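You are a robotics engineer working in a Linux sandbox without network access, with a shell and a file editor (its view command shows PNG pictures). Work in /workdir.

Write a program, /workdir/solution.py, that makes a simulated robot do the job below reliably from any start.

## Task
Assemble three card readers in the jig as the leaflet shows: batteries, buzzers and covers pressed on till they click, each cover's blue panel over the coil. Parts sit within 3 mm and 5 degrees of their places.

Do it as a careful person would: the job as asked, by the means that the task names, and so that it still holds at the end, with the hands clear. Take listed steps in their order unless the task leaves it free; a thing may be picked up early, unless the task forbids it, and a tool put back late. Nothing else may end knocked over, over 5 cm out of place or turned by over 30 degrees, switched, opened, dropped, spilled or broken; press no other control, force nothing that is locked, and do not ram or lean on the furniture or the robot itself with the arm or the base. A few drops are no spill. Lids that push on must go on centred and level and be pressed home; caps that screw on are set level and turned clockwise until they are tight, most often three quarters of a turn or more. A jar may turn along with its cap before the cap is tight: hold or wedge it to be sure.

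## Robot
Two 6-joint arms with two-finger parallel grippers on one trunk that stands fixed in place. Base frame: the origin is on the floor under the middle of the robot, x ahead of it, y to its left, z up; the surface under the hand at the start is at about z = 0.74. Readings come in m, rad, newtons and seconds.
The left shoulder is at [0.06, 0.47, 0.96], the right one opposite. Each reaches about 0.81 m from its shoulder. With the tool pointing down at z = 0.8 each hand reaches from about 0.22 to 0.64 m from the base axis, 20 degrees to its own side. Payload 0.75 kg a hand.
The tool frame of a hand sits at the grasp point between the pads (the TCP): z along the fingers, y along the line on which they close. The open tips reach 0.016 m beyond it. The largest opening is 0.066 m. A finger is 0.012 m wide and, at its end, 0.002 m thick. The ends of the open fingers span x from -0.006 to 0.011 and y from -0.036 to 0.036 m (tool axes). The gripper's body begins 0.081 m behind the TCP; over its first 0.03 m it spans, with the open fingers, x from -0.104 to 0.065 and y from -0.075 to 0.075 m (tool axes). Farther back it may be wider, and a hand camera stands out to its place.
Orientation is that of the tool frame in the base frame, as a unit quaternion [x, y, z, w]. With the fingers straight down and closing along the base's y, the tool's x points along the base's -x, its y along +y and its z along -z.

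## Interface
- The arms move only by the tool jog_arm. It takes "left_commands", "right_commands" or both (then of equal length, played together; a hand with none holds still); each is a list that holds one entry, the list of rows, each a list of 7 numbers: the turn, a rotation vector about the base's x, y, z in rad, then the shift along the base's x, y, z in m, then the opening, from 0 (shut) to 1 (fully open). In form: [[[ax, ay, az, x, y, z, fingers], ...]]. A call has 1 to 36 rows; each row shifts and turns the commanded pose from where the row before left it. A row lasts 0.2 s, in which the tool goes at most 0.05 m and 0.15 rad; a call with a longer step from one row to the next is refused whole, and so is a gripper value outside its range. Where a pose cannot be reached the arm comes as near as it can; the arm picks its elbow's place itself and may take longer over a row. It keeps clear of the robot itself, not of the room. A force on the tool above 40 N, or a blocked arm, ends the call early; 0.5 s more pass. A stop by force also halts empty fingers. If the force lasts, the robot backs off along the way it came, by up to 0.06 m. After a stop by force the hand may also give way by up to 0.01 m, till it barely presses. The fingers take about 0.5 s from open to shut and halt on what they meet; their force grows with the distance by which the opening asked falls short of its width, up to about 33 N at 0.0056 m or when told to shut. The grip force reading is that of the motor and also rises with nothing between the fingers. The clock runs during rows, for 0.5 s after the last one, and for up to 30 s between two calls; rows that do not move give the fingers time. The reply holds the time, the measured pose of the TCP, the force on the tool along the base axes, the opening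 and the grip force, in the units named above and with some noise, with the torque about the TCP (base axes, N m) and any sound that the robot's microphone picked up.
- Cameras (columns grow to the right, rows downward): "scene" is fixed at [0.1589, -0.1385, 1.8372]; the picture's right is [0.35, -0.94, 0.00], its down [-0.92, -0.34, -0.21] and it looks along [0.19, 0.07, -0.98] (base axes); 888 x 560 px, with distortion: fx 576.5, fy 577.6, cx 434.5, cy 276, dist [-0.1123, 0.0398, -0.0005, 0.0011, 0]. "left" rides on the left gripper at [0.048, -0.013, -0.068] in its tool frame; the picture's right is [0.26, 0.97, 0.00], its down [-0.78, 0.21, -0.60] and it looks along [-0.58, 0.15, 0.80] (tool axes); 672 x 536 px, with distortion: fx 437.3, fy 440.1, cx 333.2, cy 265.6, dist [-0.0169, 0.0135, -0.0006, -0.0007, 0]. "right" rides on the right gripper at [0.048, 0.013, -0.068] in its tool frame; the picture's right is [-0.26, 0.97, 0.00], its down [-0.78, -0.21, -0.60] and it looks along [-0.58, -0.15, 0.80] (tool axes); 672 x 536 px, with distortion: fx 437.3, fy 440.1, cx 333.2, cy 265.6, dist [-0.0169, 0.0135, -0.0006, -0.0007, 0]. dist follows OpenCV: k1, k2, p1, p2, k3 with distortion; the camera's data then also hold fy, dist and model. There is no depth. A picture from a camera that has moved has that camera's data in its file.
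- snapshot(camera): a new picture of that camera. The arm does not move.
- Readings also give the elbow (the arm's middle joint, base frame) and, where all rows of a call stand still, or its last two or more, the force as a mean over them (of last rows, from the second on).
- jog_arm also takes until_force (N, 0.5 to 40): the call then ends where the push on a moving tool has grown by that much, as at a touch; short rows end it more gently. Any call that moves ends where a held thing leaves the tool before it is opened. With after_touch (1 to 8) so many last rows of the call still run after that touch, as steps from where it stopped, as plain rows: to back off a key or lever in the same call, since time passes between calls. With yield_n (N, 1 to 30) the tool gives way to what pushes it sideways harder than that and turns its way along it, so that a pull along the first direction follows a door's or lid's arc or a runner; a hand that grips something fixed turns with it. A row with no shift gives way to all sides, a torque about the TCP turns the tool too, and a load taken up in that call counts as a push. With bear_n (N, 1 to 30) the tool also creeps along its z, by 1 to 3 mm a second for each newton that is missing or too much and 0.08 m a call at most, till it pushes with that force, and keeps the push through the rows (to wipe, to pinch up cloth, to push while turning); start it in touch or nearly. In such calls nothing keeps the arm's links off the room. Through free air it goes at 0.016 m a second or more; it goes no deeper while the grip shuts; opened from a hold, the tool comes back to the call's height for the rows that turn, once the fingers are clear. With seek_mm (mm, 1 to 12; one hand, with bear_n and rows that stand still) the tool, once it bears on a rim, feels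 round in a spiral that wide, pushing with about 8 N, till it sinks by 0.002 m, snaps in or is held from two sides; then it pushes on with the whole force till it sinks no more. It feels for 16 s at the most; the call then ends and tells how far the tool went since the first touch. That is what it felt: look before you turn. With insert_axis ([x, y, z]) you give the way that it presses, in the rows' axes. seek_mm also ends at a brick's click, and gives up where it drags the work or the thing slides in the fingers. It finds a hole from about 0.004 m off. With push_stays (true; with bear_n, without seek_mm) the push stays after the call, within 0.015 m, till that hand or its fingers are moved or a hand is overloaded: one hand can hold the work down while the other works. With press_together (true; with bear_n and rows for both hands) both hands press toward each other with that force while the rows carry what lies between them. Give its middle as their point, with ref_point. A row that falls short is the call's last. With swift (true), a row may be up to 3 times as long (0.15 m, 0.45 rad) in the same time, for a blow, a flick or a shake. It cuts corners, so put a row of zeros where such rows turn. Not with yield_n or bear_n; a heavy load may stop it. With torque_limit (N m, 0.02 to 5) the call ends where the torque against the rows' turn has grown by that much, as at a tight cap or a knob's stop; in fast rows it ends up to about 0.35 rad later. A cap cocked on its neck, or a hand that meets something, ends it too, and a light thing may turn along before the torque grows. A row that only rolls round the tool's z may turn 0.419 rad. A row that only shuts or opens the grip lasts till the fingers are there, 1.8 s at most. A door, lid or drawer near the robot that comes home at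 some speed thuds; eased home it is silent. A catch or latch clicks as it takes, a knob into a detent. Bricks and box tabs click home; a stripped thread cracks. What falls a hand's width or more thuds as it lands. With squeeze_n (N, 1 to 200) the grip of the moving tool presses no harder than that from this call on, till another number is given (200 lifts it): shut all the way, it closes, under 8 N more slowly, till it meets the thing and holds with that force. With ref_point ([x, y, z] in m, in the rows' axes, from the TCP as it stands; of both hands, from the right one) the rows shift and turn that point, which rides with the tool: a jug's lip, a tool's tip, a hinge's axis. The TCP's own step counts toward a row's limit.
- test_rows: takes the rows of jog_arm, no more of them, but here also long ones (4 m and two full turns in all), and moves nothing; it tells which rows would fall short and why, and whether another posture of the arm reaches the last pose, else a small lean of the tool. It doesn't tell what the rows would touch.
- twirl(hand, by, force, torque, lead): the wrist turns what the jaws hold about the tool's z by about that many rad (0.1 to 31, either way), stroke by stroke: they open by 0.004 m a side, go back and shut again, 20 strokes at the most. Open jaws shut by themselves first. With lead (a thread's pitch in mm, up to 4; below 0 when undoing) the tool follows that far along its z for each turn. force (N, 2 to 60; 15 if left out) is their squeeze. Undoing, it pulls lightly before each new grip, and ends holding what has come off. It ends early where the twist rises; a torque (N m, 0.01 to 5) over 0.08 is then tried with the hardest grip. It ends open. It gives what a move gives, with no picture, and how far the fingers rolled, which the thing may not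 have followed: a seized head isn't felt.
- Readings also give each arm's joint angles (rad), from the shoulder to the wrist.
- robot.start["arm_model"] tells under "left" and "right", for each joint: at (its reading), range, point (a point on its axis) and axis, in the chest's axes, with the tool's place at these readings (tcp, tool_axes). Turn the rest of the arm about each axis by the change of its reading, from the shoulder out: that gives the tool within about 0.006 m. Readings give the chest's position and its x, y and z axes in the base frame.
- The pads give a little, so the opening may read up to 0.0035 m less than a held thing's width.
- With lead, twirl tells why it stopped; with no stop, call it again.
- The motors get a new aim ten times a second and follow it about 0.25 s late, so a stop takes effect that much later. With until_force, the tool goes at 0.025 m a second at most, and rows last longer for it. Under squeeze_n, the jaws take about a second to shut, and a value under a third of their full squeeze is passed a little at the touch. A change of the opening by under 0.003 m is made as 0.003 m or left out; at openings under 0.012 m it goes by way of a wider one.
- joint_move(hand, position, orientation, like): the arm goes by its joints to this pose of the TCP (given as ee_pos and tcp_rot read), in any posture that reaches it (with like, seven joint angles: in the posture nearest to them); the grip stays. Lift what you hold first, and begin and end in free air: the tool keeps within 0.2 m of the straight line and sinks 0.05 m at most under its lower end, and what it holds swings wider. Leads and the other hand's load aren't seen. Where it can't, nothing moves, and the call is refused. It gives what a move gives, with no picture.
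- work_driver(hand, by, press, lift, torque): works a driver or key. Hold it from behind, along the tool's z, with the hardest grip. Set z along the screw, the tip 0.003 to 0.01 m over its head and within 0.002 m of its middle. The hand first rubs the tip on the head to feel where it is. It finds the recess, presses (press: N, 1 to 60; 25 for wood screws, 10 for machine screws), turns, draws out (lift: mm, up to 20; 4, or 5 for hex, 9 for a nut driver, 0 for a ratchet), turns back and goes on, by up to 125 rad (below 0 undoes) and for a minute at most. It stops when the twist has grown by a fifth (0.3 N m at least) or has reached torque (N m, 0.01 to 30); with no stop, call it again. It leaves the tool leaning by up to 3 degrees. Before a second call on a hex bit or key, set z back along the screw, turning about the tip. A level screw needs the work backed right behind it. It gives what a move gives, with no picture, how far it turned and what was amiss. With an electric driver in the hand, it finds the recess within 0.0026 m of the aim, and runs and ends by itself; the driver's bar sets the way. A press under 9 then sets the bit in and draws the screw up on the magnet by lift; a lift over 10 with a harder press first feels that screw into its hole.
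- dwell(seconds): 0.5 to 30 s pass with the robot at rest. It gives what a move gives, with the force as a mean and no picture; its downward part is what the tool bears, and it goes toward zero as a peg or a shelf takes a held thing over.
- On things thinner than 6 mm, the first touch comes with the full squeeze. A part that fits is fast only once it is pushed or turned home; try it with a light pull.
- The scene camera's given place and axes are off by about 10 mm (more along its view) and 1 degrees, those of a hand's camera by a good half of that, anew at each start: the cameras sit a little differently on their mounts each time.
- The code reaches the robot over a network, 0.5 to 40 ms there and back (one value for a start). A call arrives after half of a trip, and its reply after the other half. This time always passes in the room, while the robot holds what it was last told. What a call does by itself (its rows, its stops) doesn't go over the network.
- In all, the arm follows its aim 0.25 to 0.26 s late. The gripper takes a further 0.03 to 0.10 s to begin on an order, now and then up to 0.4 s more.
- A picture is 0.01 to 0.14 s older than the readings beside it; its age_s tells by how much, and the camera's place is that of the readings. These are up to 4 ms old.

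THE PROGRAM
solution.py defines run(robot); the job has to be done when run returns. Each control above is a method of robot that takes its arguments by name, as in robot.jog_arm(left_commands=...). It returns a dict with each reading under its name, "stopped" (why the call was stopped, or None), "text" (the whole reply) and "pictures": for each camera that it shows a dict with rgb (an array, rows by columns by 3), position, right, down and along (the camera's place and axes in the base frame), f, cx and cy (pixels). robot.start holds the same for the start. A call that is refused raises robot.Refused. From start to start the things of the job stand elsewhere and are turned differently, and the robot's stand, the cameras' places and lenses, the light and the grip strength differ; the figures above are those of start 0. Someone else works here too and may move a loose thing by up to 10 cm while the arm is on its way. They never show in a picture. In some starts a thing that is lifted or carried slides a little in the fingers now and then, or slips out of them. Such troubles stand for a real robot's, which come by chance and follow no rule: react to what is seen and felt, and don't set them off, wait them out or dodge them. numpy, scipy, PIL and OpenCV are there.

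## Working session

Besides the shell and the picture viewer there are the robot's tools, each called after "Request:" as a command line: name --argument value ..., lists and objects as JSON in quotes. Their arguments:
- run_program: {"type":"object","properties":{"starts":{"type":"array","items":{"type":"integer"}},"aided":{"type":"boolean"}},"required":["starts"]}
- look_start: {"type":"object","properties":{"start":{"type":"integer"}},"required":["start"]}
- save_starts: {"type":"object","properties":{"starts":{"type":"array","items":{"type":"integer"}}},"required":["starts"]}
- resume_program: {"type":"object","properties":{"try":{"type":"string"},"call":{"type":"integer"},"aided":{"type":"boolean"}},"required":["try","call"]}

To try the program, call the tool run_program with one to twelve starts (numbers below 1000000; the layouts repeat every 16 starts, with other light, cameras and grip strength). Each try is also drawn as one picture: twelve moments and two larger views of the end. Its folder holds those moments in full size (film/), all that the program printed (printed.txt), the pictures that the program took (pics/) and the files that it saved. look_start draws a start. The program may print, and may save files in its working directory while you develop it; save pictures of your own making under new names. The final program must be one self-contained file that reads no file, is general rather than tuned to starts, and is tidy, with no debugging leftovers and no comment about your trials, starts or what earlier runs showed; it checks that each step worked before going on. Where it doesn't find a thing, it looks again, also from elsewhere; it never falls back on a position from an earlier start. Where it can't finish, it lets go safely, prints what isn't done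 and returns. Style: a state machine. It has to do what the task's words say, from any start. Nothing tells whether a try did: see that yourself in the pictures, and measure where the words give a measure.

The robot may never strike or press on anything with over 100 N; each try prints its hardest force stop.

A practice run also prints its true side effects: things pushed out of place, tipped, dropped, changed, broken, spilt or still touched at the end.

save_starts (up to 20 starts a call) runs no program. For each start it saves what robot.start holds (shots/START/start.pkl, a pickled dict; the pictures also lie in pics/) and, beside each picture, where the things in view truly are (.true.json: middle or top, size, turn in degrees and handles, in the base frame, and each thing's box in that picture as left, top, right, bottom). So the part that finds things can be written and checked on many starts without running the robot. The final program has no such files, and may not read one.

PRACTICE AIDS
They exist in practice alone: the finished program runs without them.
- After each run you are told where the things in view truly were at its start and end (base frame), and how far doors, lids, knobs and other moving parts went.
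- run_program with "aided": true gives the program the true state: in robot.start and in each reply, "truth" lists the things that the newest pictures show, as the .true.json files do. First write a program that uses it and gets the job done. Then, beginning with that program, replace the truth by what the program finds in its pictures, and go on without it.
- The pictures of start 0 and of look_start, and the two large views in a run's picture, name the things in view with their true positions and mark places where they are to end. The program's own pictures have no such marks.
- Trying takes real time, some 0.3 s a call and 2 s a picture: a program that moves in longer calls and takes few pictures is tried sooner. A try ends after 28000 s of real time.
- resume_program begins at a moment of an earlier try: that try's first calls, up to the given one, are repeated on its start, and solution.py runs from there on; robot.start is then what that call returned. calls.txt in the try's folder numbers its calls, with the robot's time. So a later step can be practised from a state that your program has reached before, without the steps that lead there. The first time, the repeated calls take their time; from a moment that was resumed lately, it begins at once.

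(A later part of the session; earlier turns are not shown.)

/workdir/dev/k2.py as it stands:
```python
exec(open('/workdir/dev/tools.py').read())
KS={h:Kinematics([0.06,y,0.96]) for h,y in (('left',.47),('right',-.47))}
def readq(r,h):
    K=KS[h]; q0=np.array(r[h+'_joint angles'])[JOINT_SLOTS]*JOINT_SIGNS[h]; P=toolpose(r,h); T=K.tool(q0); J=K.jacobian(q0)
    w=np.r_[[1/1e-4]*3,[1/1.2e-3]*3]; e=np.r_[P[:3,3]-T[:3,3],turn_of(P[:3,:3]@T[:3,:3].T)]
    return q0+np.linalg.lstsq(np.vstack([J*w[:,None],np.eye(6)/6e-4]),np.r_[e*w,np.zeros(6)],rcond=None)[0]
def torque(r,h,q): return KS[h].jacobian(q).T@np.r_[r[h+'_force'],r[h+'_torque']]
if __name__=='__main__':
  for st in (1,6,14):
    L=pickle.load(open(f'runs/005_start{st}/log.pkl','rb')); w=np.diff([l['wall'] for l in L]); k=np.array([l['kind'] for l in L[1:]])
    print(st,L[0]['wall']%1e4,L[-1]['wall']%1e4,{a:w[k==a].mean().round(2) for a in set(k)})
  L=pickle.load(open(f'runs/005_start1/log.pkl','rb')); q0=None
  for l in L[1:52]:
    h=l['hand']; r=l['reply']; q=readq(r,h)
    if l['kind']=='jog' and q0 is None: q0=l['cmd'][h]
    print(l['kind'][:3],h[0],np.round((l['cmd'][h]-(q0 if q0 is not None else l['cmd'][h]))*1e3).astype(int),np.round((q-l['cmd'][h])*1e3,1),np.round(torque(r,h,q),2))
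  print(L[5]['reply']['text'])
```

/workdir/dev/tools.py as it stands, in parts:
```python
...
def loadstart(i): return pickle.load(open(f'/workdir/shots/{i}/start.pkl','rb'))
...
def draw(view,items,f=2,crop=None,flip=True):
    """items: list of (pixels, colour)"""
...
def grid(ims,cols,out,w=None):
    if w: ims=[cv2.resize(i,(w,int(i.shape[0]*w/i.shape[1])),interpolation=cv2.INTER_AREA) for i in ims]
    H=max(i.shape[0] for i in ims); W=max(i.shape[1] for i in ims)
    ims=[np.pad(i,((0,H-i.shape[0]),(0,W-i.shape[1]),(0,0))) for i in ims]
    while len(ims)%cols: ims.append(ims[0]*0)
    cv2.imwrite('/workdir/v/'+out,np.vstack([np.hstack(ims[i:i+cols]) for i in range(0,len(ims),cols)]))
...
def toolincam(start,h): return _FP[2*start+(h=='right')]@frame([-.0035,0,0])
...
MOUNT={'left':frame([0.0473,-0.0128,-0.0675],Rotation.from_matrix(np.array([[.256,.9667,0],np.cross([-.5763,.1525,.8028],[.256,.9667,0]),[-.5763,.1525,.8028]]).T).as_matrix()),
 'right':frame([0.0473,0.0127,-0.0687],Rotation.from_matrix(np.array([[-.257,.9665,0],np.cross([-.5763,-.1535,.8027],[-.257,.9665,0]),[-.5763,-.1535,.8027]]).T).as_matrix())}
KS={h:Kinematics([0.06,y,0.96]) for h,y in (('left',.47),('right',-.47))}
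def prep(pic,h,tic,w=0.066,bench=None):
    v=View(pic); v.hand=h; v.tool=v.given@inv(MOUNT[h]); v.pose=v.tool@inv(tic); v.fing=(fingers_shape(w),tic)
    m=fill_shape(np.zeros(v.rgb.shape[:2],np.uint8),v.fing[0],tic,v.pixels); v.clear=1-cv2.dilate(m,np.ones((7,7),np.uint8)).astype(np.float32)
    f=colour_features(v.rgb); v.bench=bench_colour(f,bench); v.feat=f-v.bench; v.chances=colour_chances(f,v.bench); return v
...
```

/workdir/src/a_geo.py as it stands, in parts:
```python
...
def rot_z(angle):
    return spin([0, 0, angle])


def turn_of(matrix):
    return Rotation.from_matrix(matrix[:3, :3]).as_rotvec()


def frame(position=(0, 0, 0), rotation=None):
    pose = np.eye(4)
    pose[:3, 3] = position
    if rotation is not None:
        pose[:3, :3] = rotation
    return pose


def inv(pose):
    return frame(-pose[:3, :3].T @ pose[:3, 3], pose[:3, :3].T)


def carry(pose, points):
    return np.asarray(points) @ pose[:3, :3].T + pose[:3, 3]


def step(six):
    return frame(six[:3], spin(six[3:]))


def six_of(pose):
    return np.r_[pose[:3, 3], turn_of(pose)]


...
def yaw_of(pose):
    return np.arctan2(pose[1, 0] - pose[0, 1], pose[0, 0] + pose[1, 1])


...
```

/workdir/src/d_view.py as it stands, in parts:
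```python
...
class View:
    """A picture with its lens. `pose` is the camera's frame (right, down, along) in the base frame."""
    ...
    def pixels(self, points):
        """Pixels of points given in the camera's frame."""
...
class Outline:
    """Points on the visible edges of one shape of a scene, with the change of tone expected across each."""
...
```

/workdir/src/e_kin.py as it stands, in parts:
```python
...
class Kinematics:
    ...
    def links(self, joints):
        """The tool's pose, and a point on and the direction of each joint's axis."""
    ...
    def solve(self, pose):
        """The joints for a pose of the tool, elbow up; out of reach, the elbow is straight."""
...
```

```bash
cd /workdir; cat > dev/k5.py <<'E'
exec(open('/workdir/dev/tools.py').read())
from scipy.optimize import least_squares
f=lambda a,n=6,p=1:''.join('%*.*f'%(n,p,x) for x in a)
def grav(K,q):
    tool,pts,ax=K.links(q); m=[0.79,0.69,0.9]; c=[(pts[1]+pts[2])/2+.15*(pts[2]-pts[1]),(pts[2]+pts[3])/2,carry(tool,[-0.01,0,-0.1])]
    t=np.zeros(6)
    for j in range(6):
        for k in range(3):
            if j<=(1,3,5)[k]: t[j]+=ax[j]@np.cross(c[k]-pts[j],[0,0,-9.81*m[k]])
    return t
def model(x,o,st,use):
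    h=o['h']; a=x[4:].reshape(2,-1)[int(h=='right')]; K=KS[h]; q=o['q']; g=grav(K,q)
    d=a[:6]*1e-3+a[6:12]*1e-3*g*use[0]+a[12:18]*1e-3*np.tanh(g/0.05)*use[1]
    cam=K.tool(q+d)@inv(toolincam(st,h))@step(a[18:24]*1e-3); J=frame([x[0],x[1],0.74+x[2]*1e-3],rot_z(x[3]))
    return six_of(inv(J)@cam@o['jig'])
if __name__=='__main__':
  for st in (1,6,14):
    D=pickle.load(open(f'dev/cal{st}.pkl','rb')); W=KS[D[0]['h']].tool(D[0]['q'])@inv(toolincam(st,D[0]['h']))@D[0]['jig']
    for use in ((0,0),(1,0),(1,1)):
        x0=np.r_[W[:2,3],0,yaw_of(W),np.zeros(48)]; pr=np.r_[1,1,1,1,np.tile(np.r_[[40]*6,[10,10,20,60,60,60],[20]*6,[1,1,1.5,6,6,6]],2)]
        res=lambda x:np.r_[np.concatenate([model(x,o,st,use)*np.r_[[1e3/.7]*3,[1e3/4]*3] for o in D]),(x-x0)/pr]
        x=least_squares(res,x0,loss='soft_l1',max_nfev=12).x; R=np.array([model(x,o,st,use) for o in D])*1e3
        print(st,use,'jig',x[:4],'rms',R.std(0))
        for a in x[4:].reshape(2,-1): print('    ',f(a[:6],4,0),'|',f(a[6:12],4,0),'|',f(a[12:18],4,0),'|',f(a[18:],5,1))
    if st==1:
        for o,r in zip(D,R):
            if o['h']=='right': print(o['i'],f(o['q'],6,2),'|',f(r),'|',f((o['q']-o['cmd'])*1e3,4,0),'|',f((o['q']-o['qr'])*1e3,5,1),'|',f(grav(KS[o['h']],o['q'])[1:],5,1))
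E
python dev/k5.py
```

```text
1 (0, 0) jig [ 0.506  0.064  1.507 -1.568] rms [0.34  0.256 0.31  3.066 1.364 1.089]
       -4   5  -4  31  23  -1 |   -0  -0   0  -0   0   0 |   -0  -0  -0   0   0  -0 |  -0.0 -0.9  0.8 -4.2 -0.9 -0.6
      -10   2  -4  47   1  17 |    0  -0  -0   0   0   0 |   -0   0   0  -0   0   0 |   0.4  0.3 -0.6 -2.8 -0.0 -0.4
1 (1, 0) jig [ 0.506  0.063  0.582 -1.568] rms [0.306 0.26  0.3   2.72  1.349 1.133]
       -4   5  -3  32  23  -2 |   -0   0  -1   4   6  -3 |   -0   0   0   0  -0  -0 |  -0.1 -1.2  1.4 -3.9 -0.9 -0.5
      -10   4  -3  46   1  16 |   -0  -0   0  12   0   1 |   -0  -0  -0   0   0   0 |   0.5 -0.2  0.5 -2.8  0.1  0.1
1 (1, 1) jig [ 0.506  0.064  0.586 -1.569] rms [0.322 0.302 0.293 2.832 1.414 1.151]
       -4   3  -1  29  20  -1 |    0  -0   0   1   1   0 |    0   3  -1  -3   1   0 |  -0.0 -1.1  1.2 -4.1  0.1 -0.5
       -9   1   0  45   1  11 |   -0  -0  -1   3  -0  -0 |   -0   1   0   2  -0  -0 |   0.9 -0.2  0.4 -3.0 -3.7  5.7
160   0.97  0.87  1.03 -0.08  1.11  0.47 |   -0.4   0.1   0.0   1.5   0.8  -0.6 |    2 -11  46  -5 -17   5 |  -0.1 -1.7  3.1 -1.0 -3.0  0.8 |   9.2  3.7  0.1  0.2 -0.0
162   0.77  0.66  1.51 -0.01  0.67  0.01 |    0.3  -0.3   0.7  -1.9  -0.9   0.8 |   -3  35   7  -9   1   3 |  -0.4 -1.7  4.0  0.3 -4.4 -1.8 |   8.1  3.4  0.0  0.3 -0.0
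164   0.86  0.86  0.84  0.00  1.45 -0.04 |    0.1  -0.0  -0.0  -1.1  -1.5   0.9 |   -0   5  21   0  -8   1 |  -0.6 -3.7  6.8 -0.1 -3.7 -0.6 |   9.2  3.7 -0.0  0.1  0.0
167   0.86  0.88  0.84  0.01  1.45 -0.04 |    0.0   0.2   0.2   1.4  -0.7   1.0 |   -3  27  23   6  -4   1 |  -0.5 -5.2  9.3 -0.8 -6.3 -2.6 |   9.2  3.7 -0.0  0.1  0.0
170   0.86  0.88  0.83 -0.00  1.45 -0.04 |    0.1  -0.2  -0.1  -0.5  -1.3   0.2 |    1  21  16  -2 -12  -2 |  -0.6 -4.9  9.1  0.2 -4.8 -1.3 |   9.3  3.7 -0.0  0.1 -0.0
172   0.82  0.85  0.80 -0.00  1.63  0.00 |    0.1  -0.1   0.6  -5.6  -0.7   1.7 |   -2  38  18  -2  -9  -8 |  -0.5 -4.6  6.8 -1.0 -3.7 -1.7 |   9.1  3.6  0.0 -0.0 -0.0
174   0.85  0.98  0.57 -0.01  1.72 -0.12 |   -0.2   0.0   0.0  -1.9   0.1   2.3 |    0  -4  40  -0 -19   3 |  -0.4 -8.2 15.0 -0.5 -8.5 -1.7 |   9.5  3.6  0.0 -0.0  0.0
176   1.00  0.86  0.98 -0.10  1.25  0.85 |   -0.1  -0.1   0.0   1.2  -1.1  -1.2 |    1  37   5   4   2  -8 |  -0.0 -3.3  6.2 -1.4 -4.8  0.4 |   9.1  3.6  0.1  0.1 -0.0
179   1.00  0.85  1.01 -0.11  1.24  0.87 |   -0.5   0.3   0.4   1.5   1.1  -1.6 |    2  25  36  -5 -10   6 |  -0.4 -2.2  3.4 -0.7 -3.5 -0.8 |   9.1  3.6  0.2  0.1 -0.0
182   1.00  0.84  1.00 -0.10  1.23  0.86 |    0.1  -0.2  -0.1   0.8  -2.1  -0.6 |   -2  15  24   7 -18  -7 |  -0.1 -3.3  5.9 -2.3 -3.1  0.2 |   9.1  3.7  0.1  0.1 -0.0
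184   0.98  0.76  1.05 -0.05  1.31  0.72 |    0.4  -0.3  -0.4  -1.2  -1.0  -1.1 |   -1  31  11  -4  -8  -1 |  -0.4 -3.6  7.3 -1.0 -4.0 -0.1 |   8.8  3.6  0.1  0.1 -0.0
186   1.07  1.05  0.73 -0.37  1.31  1.43 |   -0.2   0.3   0.0   2.8   0.9   0.8 |    1   4  23   8  -3  -5 |   0.3 -2.8  4.9 -1.7 -2.5  1.0 |   9.6  3.6  0.4  0.0 -0.0
188   1.08  0.73  1.08 -0.12  1.28  0.92 |    0.1  -0.4  -0.5   0.8  -1.7  -1.0 |   -3  28  18  -5  -9   5 |  -0.1 -2.2  5.1 -1.1 -3.2 -0.1 |   8.7  3.7  0.2  0.1 -0.0
191   1.07  0.73  1.08 -0.11  1.28  0.92 |   -0.2   0.1   0.2   3.3  -1.7   0.4 |   -4  18  21   4  -8   2 |   0.8 -2.4  3.6 -3.1 -1.9 -0.5 |   8.7  3.7  0.2  0.1 -0.0
194   1.08  0.73  1.06 -0.12  1.29  0.92 |   -0.1  -0.0  -0.5   1.9  -0.1  -0.5 |    3  23   1  -8   5  -4 |  -0.6 -1.3  4.7 -1.0 -3.5  0.1 |   8.7  3.7  0.2  0.1 -0.0
196   1.12  0.73  1.16 -0.19  1.16  0.98 |   -0.1   0.0  -0.2   2.3   1.1   0.6 |    2  36   6   5  -2  -5 |   0.0 -3.3  5.6 -1.7 -4.4  1.0 |   8.6  3.6  0.2  0.1 -0.0
198   0.94  0.49  1.75 -0.13  0.57  0.27 |    0.5  -0.1   0.5   0.5  -0.9  -1.3 |    2  29   3  -7   4  11 |  -0.8 -2.0  3.3  0.1 -3.3 -1.3 |   7.2  3.3  0.1  0.4 -0.0
202   0.88  0.69  1.31 -0.53  0.67 -2.25 |   -0.1  -0.1   0.1  -2.1  -0.8   1.2 |   -1  15   1  11   7 -13 |  -0.8  1.1 -3.2  1.4  1.3 -4.7 |   8.6  3.7  0.2  0.3  0.0
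205   0.88  0.71  1.30 -0.54  0.67 -2.25 |    0.1  -0.1  -0.1  -1.1  -0.3   0.4 |   -2  32  -7   8   5 -14 |  -1.1  0.6 -2.4  2.3  1.6 -5.5 |   8.6  3.7  0.2  0.3  0.0
208   0.88  0.70  1.32 -0.55  0.67 -2.23 |   -0.4   0.1   0.3  -2.0   1.2  -0.1 |    1  22  18  -6   2   2 |  -1.4  1.1 -3.9  2.7  1.4 -3.9 |   8.6  3.7  0.2  0.2  0.0
210   0.81  1.02  0.56 -0.18  1.22 -2.68 |   -1.0  -0.6  -0.1  -0.5   2.0   0.5 |    2   2  32  -8 -14   4 |  -0.5  5.0-10.2  2.8  6.5 -1.9 |   9.8  3.9  0.1  0.2  0.0
212   0.93  0.98  0.90 -0.50  0.95 -2.12 |    0.3  -0.1  -0.2  -1.1  -2.3   0.7 |    2  46  -6  11  12 -14 |  -1.2 -0.6  0.0  0.4 -0.6 -3.1 |   9.6  3.7  0.3  0.2  0.0
214   0.88  0.92  1.08 -0.44  0.77 -2.29 |    0.3  -0.1  -0.4   6.3   0.0  -2.4 |   -1  43   3  -4   0   9 |  -1.4 -0.9  1.0  2.7 -0.7 -4.1 |   9.3  3.6  0.2  0.2  0.0
217   0.88  0.92  1.08 -0.42  0.77 -2.31 |    0.8   0.3  -0.4   6.9  -2.7  -2.8 |   -2  41   5   7  -2  -7 |  -1.1  0.5 -3.0  0.3  3.8 -3.6 |   9.3  3.6  0.2  0.2  0.0
220   0.88  0.90  1.10 -0.44  0.77 -2.29 |    0.1   0.3  -0.1   6.8  -0.7  -2.0 |    2  25  20  -9   2   7 |  -0.8  0.3 -2.9  2.4  1.6 -4.4 |   9.2  3.6  0.2  0.2  0.0
222   0.84  1.10  0.60 -0.11  1.03 -2.89 |   -0.5  -0.2   0.5   2.3  -1.2   0.8 |    2   4  22  -5  -1   1 |  -0.4  2.4 -7.4  2.5  4.8 -1.9 |  10.0  3.9  0.1  0.3  0.0
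6 (0, 0) jig [ 0.459 -0.085  0.266 -1.567] rms [ 5.911  2.567  3.275 38.488 18.997 41.225]
       -1  -0  -0   0  -0   0 |    0   0  -0   0  -0  -0 |   -0  -0   0   0   0   0 |  -1.1 -0.2 -0.3  0.1 -0.4  0.1
        0   0  -0  -0  -0  -0 |   -0   0  -0  -0   0  -0 |    0  -0  -0  -0   0   0 |   0.2 -0.2  0.5  0.0  0.1 -0.1
6 (1, 0) jig [ 0.458 -0.086  0.254 -1.566] rms [ 5.698  3.163  2.155 35.525 20.028 41.269]
       -0  -0  -0   0  -0   0 |    0  -1  -0  -0  -0   0 |   -0   0   0  -0   0  -0 |  -0.8 -0.2 -0.2  0.1 -0.3  0.1
        0   0  -0   0  -0  -0 |    0   1  -0  -0  -0   0 |   -0   0   0   0  -0   0 |   0.1 -0.1  0.3  0.0  0.1 -0.0
6 (1, 1) jig [ 0.458 -0.086  0.253 -1.566] rms [ 5.68   3.172  2.156 35.482 20.062 41.257]
       -0  -0  -0   0  -0   0 |    0  -1  -0  -0  -0   0 |   -0  -0  -0  -0  -0   0 |  -0.8 -0.2 -0.2  0.1 -0.3  0.1
        0   0  -0   0  -0  -0 |    0   1  -0  -0  -0   0 |    0   0  -0  -0   0   0 |   0.1 -0.1  0.3  0.0  0.1 -0.0
14 (0, 0) jig [ 0.56  -0.092  3.853 -1.542] rms [ 1.377  0.955  1.042  6.007 15.784  4.441]
        2  -2  -4 -26 -12  -2 |   -0  -0   0  -0   0  -0 |   -0   0   0  -0   0   0 |  -0.6  0.7 -1.3 -1.0 -4.8 -4.8
      -16  -4  -1  49   1   9 |   -0   0   0  -0   0  -0 |    0  -0  -0   0  -0  -0 |  -1.4  1.6 -1.2  6.3 -4.4  7.6
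14 (1, 0) jig [ 0.563 -0.09   4.462 -1.568] rms [0.686 0.686 0.617 2.779 3.204 3.2  ]
       11  -4  -2 -33 -14   7 |   -0   0  -0   7  -7  -0 |    0   0   0   0   0  -0 |   0.3  0.5 -1.4 -2.4 -8.0  3.5
      -30  -5  -0  76  -6   7 |   -0   0  -2   6   0  -0 |    0  -0  -0  -0  -0   0 |  -0.7  0.4 -0.2 -0.9 -4.6  4.4
14 (1, 1) jig [ 0.564 -0.09   3.    -1.571] rms [0.878 0.795 0.75  2.452 5.92  3.001]
       13  -3  -1 -23 -10  10 |    0  -0   1   4  -5  -0 |   -0  -3  -1  13  -9  -0 |   0.5 -0.1  0.5 -1.2 -8.8  5.8
      -31  -6   0  71  -5   7 |    0   0  -1   1  -2  -0 |   -0  -6   0  10  -4  -0 |  -0.8 -1.6  2.2 -4.2  0.5  7.2
```

```bash
cd /workdir; cat > dev/k6.py <<'E'
exec(open('/workdir/dev/k2.py').read().split("if __name__")[0])
for st in (1,6,14):
    L=pickle.load(open(f'runs/005_start{st}/log.pkl','rb'))
    for h in ('left','right'):
        S=[l for l in L if l['kind']=='snap' and l['hand']==h]
        D=np.array([six_of(inv(MOUNT[h])@inv(KS[h].tool(readq(l['last'],h)))@View(l['reply']['pictures'][h]).given) for l in S])*1e3
        print(st,h,D.mean(0),D.std(0), (MOUNT[h]@step(D.mean(0)*1e-3))[:3,3]*1e3, turn_of(MOUNT[h]@step(D.mean(0)*1e-3)))
print({k:v for k,v in S[0]['reply']['pictures'][h].items() if k!='rgb'}, S[0]['reply']['text'])
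for i in range(16):
    s=loadstart(i); print(i,*[np.round(six_of(inv(MOUNT[h])@inv(KS[h].tool(readq(s,h)))@View(s['pictures'][h]).given)*1e3,1) for h in ('left','right')])
E
python dev/k6.py
```

```text
1 left [ 0.235 -0.215 -0.244 -1.294  0.475 -0.373] [0.307 0.527 0.299 0.91  0.862 0.84 ] [ 47.668 -12.654 -67.567] [-0.544 -0.419  1.264]
1 right [-0.329 -0.291 -0.236 -1.232  0.59  -0.571] [0.313 0.274 0.304 0.874 0.867 0.821] [ 47.747  12.479 -68.716] [-0.449 -0.583  1.759]
6 left [ 0.365 -0.204 -0.309 -0.963 -0.918  0.891] [0.358 0.381 0.144 0.811 0.964 0.818] [ 47.73  -12.536 -67.626] [-0.544 -0.419  1.265]
6 right [-0.191 -0.357 -0.231 -0.696 -0.361  1.475] [0.18  0.216 0.164 0.746 0.611 0.602] [ 47.759  12.624 -68.673] [-0.448 -0.583  1.762]
14 left [ 0.133 -0.117 -0.1   -0.559  0.483 -0.65 ] [0.295 0.175 0.271 1.842 1.054 0.939] [ 47.482 -12.711 -67.51 ] [-0.544 -0.418  1.264]
14 right [-0.167 -0.323  0.095 -0.286  0.575 -0.294] [0.259 0.333 0.256 1.643 1.044 0.967] [ 47.539  12.591 -68.431] [-0.448 -0.582  1.76 ]
{'position': array([ 0.442, -0.067,  0.876]), 'right': array([0.633, 0.773, 0.021]), 'down': array([ 0.527, -0.452,  0.72 ]), 'along': array([ 0.567, -0.445, -0.694]), 'f': 437.3, 'cx': 333.2, 'cy': 265.6, 'fy': 440.1, 'dist': array([-0.017,  0.013, -0.001, -0.001,  0.   ]), 'model': 'radial', 'age_s': 0.025} taken
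0 [-0.1 -0.1  0.1  0.3  0.  -0.9] [ 0.   0.1  0.2 -0.7 -1.3 -0.6]
1 [ 0.1 -0.6 -0.4 -1.4  0.5 -0.5] [-0.5 -0.1 -0.2 -1.2  0.8 -0.9]
2 [ 0.  -0.1 -0.3 -1.6 -0.   0.4] [-0.1 -0.1  0.1 -1.3  0.7  0.7]
3 [ 0.3  0.1  0.3 -0.8 -0.3 -0.8] [ 0.2 -0.2 -0.2 -1.3  0.3 -0.3]
4 [-0.1  0.1  0.3 -2.3  2.8 -0.1] [ 0.1 -0.  -0.  -0.8  1.8  0.2]
5 [-0.2 -0.  -0.  -1.7 -2.2  0.3] [ 0.   0.   0.  -1.4 -1.4  1. ]
6 [ 0.7 -0.2 -0.2 -0.1 -1.4  0.1] [-0.3 -0.6 -0.2 -0.3 -2.2  0.8]
7 [ 0.4  0.1  0.1 -0.2  1.5 -1.8] [ 0.2 -0.4  0.2 -0.6  1.6 -1.9]
8 [-0.3 -0.1 -0.2 -3.6  0.2 -0.2] [-0.5 -0.2  0.3 -2.2  0.9  0.5]
9 [ 0.5  0.1  0.2 -1.7  0.4 -1.8] [ 0.1 -0.6 -0.1 -1.7  0.6 -0.5]
10 [-0.3 -0.3 -0.1 -1.7  2.  -2. ] [-0.4  0.2  0.  -1.1  1.8 -0. ]
11 [ 0.5 -0.3 -0.4 -2.6 -0.1 -1.4] [-0.3 -0.4 -0.  -2.3 -0.1  0.1]
12 [-0.  -0.1 -0.2  0.6  0.4 -1.3] [ 0.   0.1  0.1 -0.6  0.9 -1.3]
13 [-0.  -0.1  2.8 -1.1 -0.6  0.1] [ 0.3 -0.6  0.1 -1.   0.1 -1.2]
14 [-0.4 -0.3 -0.4 -0.2  0.2 -0.1] [-0.1 -0.1  0.1  0.4  0.8 -0.4]
15 [ 0.2  0.  -0.1 -1.8  1.2 -2.7] [-0.  -0.1  0.  -2.   1.9 -1.5]
```

```bash
cd /workdir; cat > dev/k5.py <<'E'
exec(open('/workdir/dev/tools.py').read())
f=lambda a,n=6,p=1:''.join('%*.*f'%(n,p,x) for x in a)
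def grav(K,q):
    tool,pts,ax=K.links(q); m=[0.79,0.69,0.9]; c=[(pts[1]+pts[2])/2+.15*(pts[2]-pts[1]),(pts[2]+pts[3])/2,carry(tool,[-0.01,0,-0.1])]
    t=np.zeros(6)
    for j in range(6):
        for k in range(3):
            if j<=(1,3,5)[k]: t[j]+=ax[j]@np.cross(c[k]-pts[j],[0,0,-9.81*m[k]])
    return t
def model(x,o,st,use):
    h=o['h']; a=x[4:].reshape(2,-1)[int(h=='right')]; K=KS[h]; q=o['qr']; g=o['g']
    d=a[:6]*1e-3+a[6:12]*1e-3*g*use[0]+a[12:18]*1e-3*np.tanh(g/0.05)*use[1]+a[24:30]*1e-3*use[2]*np.clip((o['cmd']-q)/0.004,-1,1)
    cam=K.tool(q+d)@inv(toolincam(st,h))@step(a[18:24]*1e-3); J=frame([x[0]*1e-3,x[1]*1e-3,0.74+x[2]*1e-3],rot_z(x[3]*1e-3))
    return six_of(inv(J)@cam@o['jig'])
if __name__=='__main__':
  for st in (1,6,14):
    D=[o for o in pickle.load(open(f'dev/cal{st}.pkl','rb')) if o['qual']>.6]; W=KS[D[-1]['h']].tool(D[-1]['q'])@inv(toolincam(st,D[-1]['h']))@D[-1]['jig']
    for o in D: o['g']=grav(KS[o['h']],o['qr'])
    for use in ((0,0,0),(1,0,0),(1,1,0),(1,1,1)):
        x0=np.r_[W[:2,3]*1e3,0,yaw_of(W)*1e3,np.zeros(60)]; pr=np.r_[1e3,1e3,1,1e3,np.tile(np.r_[[40]*6,[10,10,20,60,60,60],[20]*6,[1,1,1.5,6,6,6],[5]*6],2)]
        res=lambda x:np.r_[np.concatenate([model(x,o,st,use)*np.r_[[1e3/.4]*3,[1e3/2.5]*3] for o in D]),(x-x0)/pr]
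        x=x0.copy(); J=None
        for it in range(12):
            r=res(x)
            if it in (0,2): J=np.array([(res(x+0.01*e)-r)/0.01 for e in np.eye(len(x))]).T
            w=1/(1+(r/(30 if it<2 else 3))**2); w[-len(x):]=1; x-=np.linalg.solve(J.T@(J*w[:,None]),J.T@(w*r))
        R=np.array([model(x,o,st,use) for o in D])*1e3
        print(st,use,'jig',x[:4],'mad',1.48*np.median(np.abs(R),0))
        for a in x[4:].reshape(2,-1): print('    ',f(a[:6],4,0),'|',f(a[6:12],4,0),'|',f(a[12:18],4,0),'|',f(a[18:24],5,1),'|',f(a[24:],5,1))
        if st==14 and use==(1,0,0):
          for o,r in zip(D,R):
            if o['h']=='left': print(o['i'],f(o['qr'],6,2),'|',f(r),'|',f((o['qr']-o['cmd'])*1e3,4,0),'|',f(o['g'][3:5],5,1))
E
python dev/k5.py
```

```text
1 (0, 0, 0) jig [  506.105    63.603     1.98  -1569.88 ] mad [0.257 0.227 0.25  1.86  1.149 1.101]
       -4   3  -2  31  23  -1 |    0   0   0   0   0   0 |    0   0   0   0   0   0 |   0.2 -1.0  0.6 -5.2 -0.2 -0.5 |   0.0  0.0  0.0  0.0  0.0  0.0
      -10  -1  -3  47   2  18 |    0   0   0   0   0   0 |    0   0   0   0   0   0 |   0.3 -0.2 -0.1 -3.8  0.0 -0.2 |   0.0  0.0  0.0  0.0  0.0  0.0
1 (1, 0, 0) jig [  506.585    63.164     1.241 -1569.993] mad [0.218 0.268 0.217 2.015 1.156 1.204]
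       -5   3   4  32  24  -1 |    0   0  -3   4   3  -5 |    0   0   0   0   0   0 |   0.2 -1.1  1.2 -5.4 -0.6 -0.8 |   0.0  0.0  0.0  0.0  0.0  0.0
      -11   1  -5  46   2  17 |    0  -0   1  10  -0  -5 |    0   0   0   0   0   0 |   0.4 -0.7  0.8 -3.8  0.3 -0.0 |   0.0  0.0  0.0  0.0  0.0  0.0
1 (1, 1, 0) jig [  506.552    63.148     1.284 -1569.954] mad [0.226 0.271 0.218 2.065 1.009 1.186]
       -5   2   4  31  24  -1 |    0   0  -3  13   2  -2 |    0   1   1  -2   0  -5 |   0.2 -1.1  1.3 -5.4 -0.6 -0.8 |   0.0  0.0  0.0  0.0  0.0  0.0
      -11   0  -3  45   2  17 |    0  -0   1   7  -1  -2 |    0   0  -1   1   0  -4 |   0.4 -0.7  0.8 -3.9  0.4 -0.0 |   0.0  0.0  0.0  0.0  0.0  0.0
1 (1, 1, 1) jig [  506.522    63.18      1.239 -1569.859] mad [0.233 0.291 0.22  1.736 1.264 1.087]
       -5   1   5  31  24  -1 |    0   0  -3  13   2  -3 |    0   0   1  -2   0  -6 |   0.2 -1.2  1.5 -5.4 -0.7 -0.8 |   0.2 -0.1  0.2 -0.4  0.1 -0.4
      -11   2  -2  45   2  17 |    0  -0   0   8  -3  -2 |    0   0  -0   1   0  -4 |   0.4 -0.7  0.7 -4.0  0.4  0.0 |   0.1  0.2  0.0  0.2  0.1  0.4
6 (0, 0, 0) jig [  457.687   -92.559     1.288 -1577.811] mad [1.211 0.708 0.595 2.854 3.08  3.839]
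      -36  14 -18  70 -18  33 |    0   0   0   0   0   0 |    0   0   0   0   0   0 |  -0.4  0.5 -1.7 -5.1 -2.0  0.4 |   0.0  0.0  0.0  0.0  0.0  0.0
      -10   1   2   7  10  -7 |    0   0   0   0   0   0 |    0   0   0   0   0   0 |  -0.0 -0.4 -0.5 -3.6  4.2  2.9 |   0.0  0.0  0.0  0.0  0.0  0.0
6 (1, 0, 0) jig [  459.265   -93.195    -0.49  -1579.134] mad [0.823 0.765 0.665 2.412 2.597 3.817]
      -34  25 -15  71 -24  37 |    0  -1  -2  14  21 -10 |    0   0   0   0   0   0 |  -0.1 -0.1 -0.9 -5.0 -1.8 -0.2 |   0.0  0.0  0.0  0.0  0.0  0.0
      -12  10 -16   7   8  -9 |    0  -1   5   6  10   7 |    0   0   0   0   0   0 |   0.0 -0.9  0.5 -3.2  3.5  2.2 |   0.0  0.0  0.0  0.0  0.0  0.0
6 (1, 1, 0) jig [  458.754   -93.709    -0.308 -1580.797] mad [0.939 0.625 0.649 2.94  2.883 3.601]
      -35  19 -12  74 -13  38 |    0  -1  -3   6  26  -8 |    0   5  -3   5 -12 -17 |  -0.1 -0.1 -0.9 -5.2 -1.8 -0.2 |   0.0  0.0  0.0  0.0  0.0  0.0
      -12   6 -10   7   8  -6 |    0  -1   5  24  14   9 |    0   1  -2  -4  -0  21 |   0.1 -0.9  0.5 -3.4  3.7  2.3 |   0.0  0.0  0.0  0.0  0.0  0.0
6 (1, 1, 1) jig [  458.93    -93.442     0.129 -1580.424] mad [0.811 0.705 0.442 1.914 2.412 2.223]
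      -35  26 -27  74 -23  38 |    0  -2   3   7  -8  -3 |    0   7  -7   5   6  -7 |  -0.1 -0.4 -1.0 -4.9 -2.3 -0.5 |  -1.4  0.4 -1.9 -1.5 -4.2 -1.6
      -11   6 -10   7  11  -5 |    0  -1   4  12  -8   6 |    0   1  -2  -4   3  13 |   0.2 -1.0  1.0 -3.7  3.7  2.2 |   0.3 -0.6 -2.0 -3.8 -2.5 -3.3
14 (0, 0, 0) jig [  565.577   -90.899     1.419 -1570.231] mad [0.287 0.246 0.233 1.972 2.221 1.78 ]
       14   3  -8 -40 -19  24 |    0   0   0   0   0   0 |    0   0   0   0   0   0 |   0.3 -0.3  0.3 -2.4 -1.4 -0.9 |   0.0  0.0  0.0  0.0  0.0  0.0
      -32   0  -5  74 -12  13 |    0   0   0   0   0   0 |    0   0   0   0   0   0 |  -0.1 -0.9  0.6 -3.7 -3.0 -1.4 |   0.0  0.0  0.0  0.0  0.0  0.0
14 (1, 0, 0) jig [  565.511   -90.85      0.817 -1570.074] mad [0.224 0.249 0.261 2.047 1.744 1.596]
       15  18 -24 -40 -20  24 |    0  -1   4  -1  -7   2 |    0   0   0   0   0   0 |   0.3 -0.2 -0.2 -2.6 -1.4 -1.0 |   0.0  0.0  0.0  0.0  0.0  0.0
      -32   7 -19  75 -15  12 |    0  -1   4  -6  -1   2 |    0   0   0   0   0   0 |  -0.2 -0.8  0.2 -3.6 -3.3 -1.6 |   0.0  0.0  0.0  0.0  0.0  0.0
49  -0.93  0.64  1.42  0.20  0.81 -0.56 |    0.0  -0.1  -0.2   0.9   2.5   1.0 |   -1   9   9  -2  14  -1 |  -0.1  0.3
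51  -1.03  0.99  0.88  0.37  1.07 -1.07 |   -0.1   0.1  -0.4  -1.6  -0.1  -1.1 |    0   1  28  -7  -8   2 |  -0.3  0.2
53  -0.89  0.66  1.49  0.23  0.71 -0.56 |   -0.4  -0.2  -0.0  -0.0   1.4   1.5 |   -0  38  -9   6  14  -5 |  -0.1  0.3
56  -0.89  0.64  1.50  0.23  0.69 -0.56 |    0.0  -0.1   0.3   0.5   1.1   1.5 |   -1  20  -2   2  -2   0 |  -0.1  0.3
59  -0.89  0.65  1.51  0.22  0.70 -0.55 |   -0.2  -0.0  -0.0  -1.0   0.5   3.0 |    1  24  17  -6   3   4 |  -0.1  0.3
61  -0.90  1.02  0.65  0.12  1.33 -0.65 |    0.3   0.1   0.1   0.1   0.7  -0.4 |    4   6  21  -1  -6   5 |  -0.2  0.2
63  -0.97  0.87  0.96  0.14  1.20 -0.74 |    0.1  -0.6  -0.7   0.1   2.4  -0.0 |   -1  45 -11  -9   9   7 |  -0.2  0.2
65  -0.82  0.82  1.14  0.04  0.96 -0.13 |   -0.2   0.2   0.2   0.3  -0.2   2.2 |   -1  39  -1   6   6  -6 |  -0.0  0.3
68  -0.82  0.81  1.16  0.03  0.96 -0.12 |    0.1   0.0   0.6   0.7  -0.0   1.7 |    2  25  20  -1   4   4 |  -0.0  0.3
71  -0.82  0.81  1.15  0.03  0.95 -0.11 |   -0.4   0.2   0.1   0.7   1.0   0.9 |    5  26   6  -8  -7  11 |  -0.0  0.3
73  -0.79  0.92  0.85  0.01  1.40 -0.09 |    0.3  -0.2   0.5  -1.6  -0.8   0.5 |   -0   3  27   6 -14  -4 |  -0.0  0.1
75  -1.05  1.06  0.75  0.43  1.10 -1.09 |    0.1   0.1  -0.1   0.1   0.9  -0.7 |   -1   9  13 -12   4   5 |  -0.4  0.2
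77  -0.94  0.92  0.85  0.10  1.21 -0.45 |    0.2  -0.0  -0.1   1.2   0.5   1.2 |    0  39  -0   3  -5   0 |  -0.1  0.2
80  -0.94  0.92  0.84  0.10  1.22 -0.44 |   -0.1  -0.3  -0.4   0.7   1.8   0.8 |    1  38  -2   0   2   7 |  -0.1  0.2
83  -0.94  0.91  0.85  0.09  1.22 -0.45 |    0.6   0.0   0.0   1.6   0.7  -0.5 |    3  30   8  -5   8   1 |  -0.1  0.2
85  -0.91  0.49  1.74  0.11  0.52 -0.23 |   -0.2   0.2   0.1   1.4   1.2   3.4 |   -0  33  -5 -10  10   6 |  -0.0  0.4
87  -0.91  1.10  0.62  0.16  1.18 -0.56 |    0.2   0.4   0.4   0.9   0.7   1.1 |    2   9  14  -7  -3   6 |  -0.2  0.3
91  -0.82  0.81  1.02  0.38  0.74  2.52 |    0.1  -0.2  -0.1   0.9   1.7   0.6 |   -1   8  14  -5  13  -1 |  -0.2  0.4
94  -0.81  0.83  1.00  0.38  0.74  2.52 |   -0.2  -0.4  -0.2   1.0   1.9   0.8 |    2  23  -4  -7  11   0 |  -0.2  0.4
97  -0.82  0.83  1.03  0.39  0.72  2.53 |   -0.0   0.3   0.0   0.9   1.3   1.0 |    0  23  19   2  -7   4 |  -0.2  0.4
99  -0.80  0.90  1.09  0.38  0.61  2.51 |   -0.1   0.0   0.3   1.5   1.5   1.0 |    0   7   2  -5   4   3 |  -0.1  0.4
101  -0.89  1.03  0.74  0.51  1.10  2.02 |    0.2   0.1   0.2   0.9   1.9  -1.2 |    1   5  21  -6  -9   4 |  -0.3  0.2
103  -0.81  0.87  0.96  0.13  0.69  2.94 |    0.3   0.1  -0.0   2.4   1.0   0.7 |   -1  40   4   5   1 -10 |  -0.1  0.4
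106  -0.81  0.86  0.96  0.12  0.68  2.95 |    0.2  -0.0  -0.2   1.3   1.5   2.1 |    1  25   8  -4  -6   3 |  -0.1  0.5
109  -0.81  0.86  0.97  0.13  0.69  2.95 |    0.1   0.3  -0.2   2.8   2.2   0.9 |   -1  25  15   5   9  -2 |  -0.1  0.4
111  -0.86  0.89  0.80  0.47  1.19  2.07 |    0.1  -0.2  -0.2  -1.5   0.8  -1.0 |    4   5  20  -2  -5  -0 |  -0.3  0.2
14 (1, 1, 0) jig [  565.566   -90.867     0.777 -1570.221] mad [0.196 0.256 0.257 1.934 1.728 1.671]
       15  14 -19 -39 -15  24 |    0  -1   4  -4  -6   1 |    0   4  -5   1  -6   2 |   0.3 -0.2 -0.2 -2.6 -1.4 -1.0 |   0.0  0.0  0.0  0.0  0.0  0.0
      -32   6 -15  75 -15  13 |    0  -1   4  -6  -4   1 |    0   1  -4   0   1   2 |  -0.2 -0.8  0.3 -3.7 -3.3 -1.5 |   0.0  0.0  0.0  0.0  0.0  0.0
14 (1, 1, 1) jig [  565.551   -90.845     0.787 -1570.081] mad [0.186 0.241 0.261 1.959 1.599 1.566]
       15  14 -18 -40 -16  24 |    0  -1   4  -3  -5   1 |    0   3  -4   1  -4   2 |   0.3 -0.2 -0.2 -2.6 -1.3 -0.9 |  -0.1 -0.9 -0.3  0.0  0.2 -0.0
      -32   8 -16  75 -15  12 |    0  -1   5  -8  -4   1 |    0   2  -4   0   1   3 |  -0.2 -0.7  0.1 -3.7 -3.4 -1.6 |  -0.3  1.3 -0.1 -0.2 -0.2  0.1
```

```bash
cd /workdir; sed -i 's/for st in (1,6,14):/for st in (6,):/; s/for use in ((0,0,0),(1,0,0),(1,1,0),(1,1,1))/for use in ((0,0,0),)/; s/if st==14 and use==(1,0,0):/if 1:/; s/if o\[.h.\]==.left.: print(o\[.i.\],/print(o["i"],o["h"][0],"%.2f %.2f"%(o["qual"],o["age"]),/' dev/k5.py; python dev/k5.py
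cat > dev/m2.py <<'E'
exec(open('/workdir/dev/tools.py').read())
L=pickle.load(open('runs/005_start6/log.pkl','rb')); D={o['i']:o for o in pickle.load(open('dev/cal6.pkl','rb'))}; ims=[]
S=[i for i,l in enumerate(L) if l['kind']=='snap']
for i in (S[0],S[8],S[30]):
    h=L[i]['hand']; v=prep(L[i]['reply']['pictures'][h],h,toolincam(6,h)); it=[(v.pixels(carry(v.fing[1],Outline(v,[v.fing],0).points)),(0,255,255))]
    if i in D: it.append((v.pixels(carry(D[i]['jig'],Outline(v,[(SHAPES['jig'],D[i]['jig']),v.fing],0).points)),(0,255,0)))
    ims.append(draw(v,it,1))
grid(ims,3,'a.png',w=640)
E
python dev/m2.py
```

```text
6 (0, 0, 0) jig [  457.687   -92.559     1.288 -1577.811] mad [1.211 0.708 0.595 2.854 3.08  3.839]
      -36  14 -18  70 -18  33 |    0   0   0   0   0   0 |    0   0   0   0   0   0 |  -0.4  0.5 -1.7 -5.1 -2.0  0.4 |   0.0  0.0  0.0  0.0  0.0  0.0
      -10   1   2   7  10  -7 |    0   0   0   0   0   0 |    0   0   0   0   0   0 |  -0.0 -0.4 -0.5 -3.6  4.2  2.9 |   0.0  0.0  0.0  0.0  0.0  0.0
65 l 0.73 0.09  -1.04  0.66  1.43  0.12  0.84 -0.40 |    0.2   0.2   0.3   1.1  -0.1  -2.4 |    0  36  -3   4   6  -6 |  -0.1  0.3
68 l 0.73 0.10  -1.04  0.64  1.45  0.11  0.84 -0.40 |    3.7  -2.1   1.5  -1.9  -5.1  -4.2 |   -0  17  17   1   9  -4 |  -0.1  0.3
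71 l 0.75 0.08  -1.04  0.65  1.43  0.11  0.84 -0.39 |   -1.8   1.2  -0.3   0.6   5.1   1.6 |    1  22  -2  -5  -0   5 |  -0.1  0.3
73 l 0.81 0.08  -1.00  0.70  1.25  0.00  1.21 -0.29 |   -0.1  -0.4   0.4  -5.7   3.9   1.9 |    0   5  16   4  -4  -6 |  -0.0  0.1
91 l 0.73 0.08  -0.99  0.86  0.97  0.40  0.90  2.36 |    1.2   0.3  -0.3   1.8  -2.5  -1.7 |    3  -3  37  -4  -6  -1 |  -0.2  0.3
94 l 0.73 0.08  -0.99  0.86  0.95  0.41  0.91  2.35 |    0.0   1.4   0.2  -0.8  -4.9   2.7 |   -0   4  23   3   3  -5 |  -0.2  0.3
97 l 0.71 0.08  -0.99  0.88  0.94  0.40  0.90  2.35 |   -0.1  -1.6  -0.5   3.7   4.7  -0.5 |    1  20   6   1  -7  -5 |  -0.2  0.3
99 l 0.79 0.09  -0.97  0.81  1.03  0.36  1.10  2.12 |   -1.6  -0.2  -0.1  -1.1   2.0   4.4 |   -2  39   2   6  -5   4 |  -0.2  0.1
101 l 0.75 0.09  -0.97  0.66  1.18  0.31  0.79  2.60 |    0.4  -0.1   0.1  -0.8   2.8  -2.6 |    5  40  -3  -4   8   2 |  -0.2  0.3
103 l 0.80 0.09  -0.95  0.80  1.06  0.29  1.01  2.36 |   -0.7   0.2  -0.7  -3.1  -0.2   3.7 |   -2   5  22   7  -6  -1 |  -0.2  0.2
106 l 0.80 0.08  -0.95  0.81  1.04  0.29  1.01  2.36 |   -2.4   0.5  -1.2  -5.8   0.1   4.4 |   -1  21   6   4  -8  -4 |  -0.2  0.2
109 l 0.82 0.11  -0.95  0.81  1.05  0.28  1.02  2.36 |    2.5  -0.5   1.8   3.2  -5.2  -3.6 |    0  21  16  -4   8   2 |  -0.2  0.1
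111 l 0.76 0.08  -1.02  0.68  1.31  0.39  0.58  2.54 |    0.4  -0.2   0.2  -0.6  -1.2  -4.9 |   -0  37   3   6   3 -11 |  -0.1  0.4
160 r 0.75 0.08   0.78  0.59  1.36  0.07  1.28  0.76 |   -0.6  -0.4  -0.2  -4.5   0.5   0.1 |    4   3  19  -4  -7   3 |   0.0 -0.0
162 r 0.79 0.09   0.96  0.59  1.41  0.03  1.16  1.28 |   -0.4  -0.5   0.2   1.8  -0.9  -2.0 |    5   8   3   4   3  -7 |   0.1  0.0
164 r 0.80 0.10   0.76  0.56  1.55  0.00  1.11 -0.01 |   -0.1  -0.4  -0.1  -1.9   2.2   9.2 |    2  36  -5   1   5   5 |  -0.0  0.0
170 r 0.76 0.09   0.76  0.54  1.55  0.01  1.10 -0.02 |    2.2   0.5  -0.7   0.0  -2.7   0.4 |   -1  18  -4   6  -2  -3 |  -0.0  0.0
172 r 0.72 0.10   1.00  0.51  1.62 -0.14  0.96  0.98 |   -0.2  -0.1   0.5   2.8   0.4  -2.6 |   -1  33  -1   8   4 -12 |   0.1  0.1
174 r 0.76 0.10   1.15  0.63  1.37 -0.31  1.19  1.75 |   -0.2   0.3   0.8   3.6  -0.7  -3.1 |   -1   4  20   9 -10  -3 |   0.3 -0.1
176 r 0.71 0.10   0.68  0.40  1.60 -0.04  1.26 -0.30 |    0.2  -1.7   0.3  -7.4   2.8   6.1 |    2  29   3  -4  -7   2 |   0.0 -0.0
179 r 0.70 0.09   0.68  0.39  1.60 -0.03  1.27 -0.31 |    1.5   1.5  -0.3  -1.3  -0.6  -1.8 |    2  16  -4   3   7  -5 |  -0.0 -0.0
182 r 0.70 0.11   0.68  0.39  1.61 -0.04  1.26 -0.30 |   -1.8  -1.6   0.4  -6.7   3.3   2.7 |   -0  20  14  -6  -6   4 |   0.0 -0.0
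184 r 0.83 0.09   0.89  0.65  1.19  0.20  1.38  1.25 |   -0.4   0.1   0.1  -0.8  -0.1  -2.3 |    1   6  16  -4  -1  -7 |  -0.1 -0.0
186 r 0.68 0.10   0.82  0.74  1.09  0.12  1.38  1.14 |    0.9   1.9  -0.6  -3.2  -5.1  -2.1 |   -1   7  16   0   1   5 |  -0.0 -0.0
188 r 0.75 0.11   0.73  0.58  1.49  0.13  1.21  0.83 |    2.2  -2.1  -0.7  -1.7   1.3   4.7 |   -0  36  -5  -5   6   6 |  -0.0 -0.1
191 r 0.73 0.09   0.73  0.58  1.50  0.14  1.20  0.82 |    2.1   0.2  -0.2  -2.0  -6.3  -0.0 |    1  33   1   4  -5   0 |  -0.0 -0.1
194 r 0.75 0.11   0.73  0.56  1.51  0.13  1.22  0.81 |   -3.3   0.7   1.5   3.7   4.3  -2.6 |   -1  17  11  -5   7  -7 |  -0.0 -0.1
196 r 0.81 0.09   0.79  0.61  1.45  0.04  1.24  0.29 |   -0.3   0.1  -0.4  -0.3  -0.6   4.3 |   -1  10   6   1   2   4 |  -0.0 -0.1
198 r 0.71 0.10   1.00  0.32  1.95 -0.23  0.72  0.79 |    0.5   0.2   0.6   3.9   1.8  -0.2 |   -0  28  -2   5   9  -1 |   0.1  0.2
202 r 0.78 0.10   0.74  0.31  1.95 -0.38  0.48 -2.47 |   -1.3   2.0  -0.2   6.1   7.5   0.0 |    3   4  10   1   9  -0 |   0.1  0.2
205 r 0.80 0.09   0.73  0.33  1.94 -0.37  0.47 -2.48 |    2.4  -1.4  -1.5  -4.3  -3.9   0.8 |    1  21   1   7  -4 -12 |   0.1  0.2
208 r 0.81 0.10   0.74  0.32  1.95 -0.37  0.48 -2.47 |   -2.1   0.3   1.3   6.0   2.1   4.7 |    3  13  10   5  11  -0 |   0.1  0.2
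210 r 0.79 0.09   0.75  0.22  2.09 -0.55  0.37 -2.31 |   -0.1  -0.1   0.3   0.8   1.8  -0.2 |   -3  26  -2  23   5 -22 |   0.1  0.3
212 r 0.73 0.10   0.73  0.55  1.64 -0.27  0.59 -2.57 |   -0.8   1.3  -0.8  -1.0  -0.1  -3.2 |    0  -1  24   4 -11  -9 |   0.1  0.2
214 r 0.81 0.10   0.74  0.39  1.95 -0.41  0.46 -2.37 |    1.8  -2.1  -0.3   1.9   0.6   2.7 |   -3  30  -4   8   2  -7 |   0.1  0.2
217 r 0.82 0.09   0.74  0.37  1.95 -0.41  0.46 -2.37 |    0.5  -0.5  -0.4  -1.7   1.7   0.4 |    0  15  -2   3   5  -1 |   0.1  0.2
220 r 0.80 0.09   0.74  0.38  1.97 -0.41  0.45 -2.38 |    0.8   0.6   0.4   0.8   2.7  -3.0 |   -2  21  14   7  -6 -11 |   0.1  0.2
222 r 0.83 0.09   0.76  0.45  1.63 -0.17  0.80 -2.64 |   -0.9  -0.2   0.8  -2.9   0.1  -2.3 |    0   2  21  -9 -11  11 |   0.1  0.1
```

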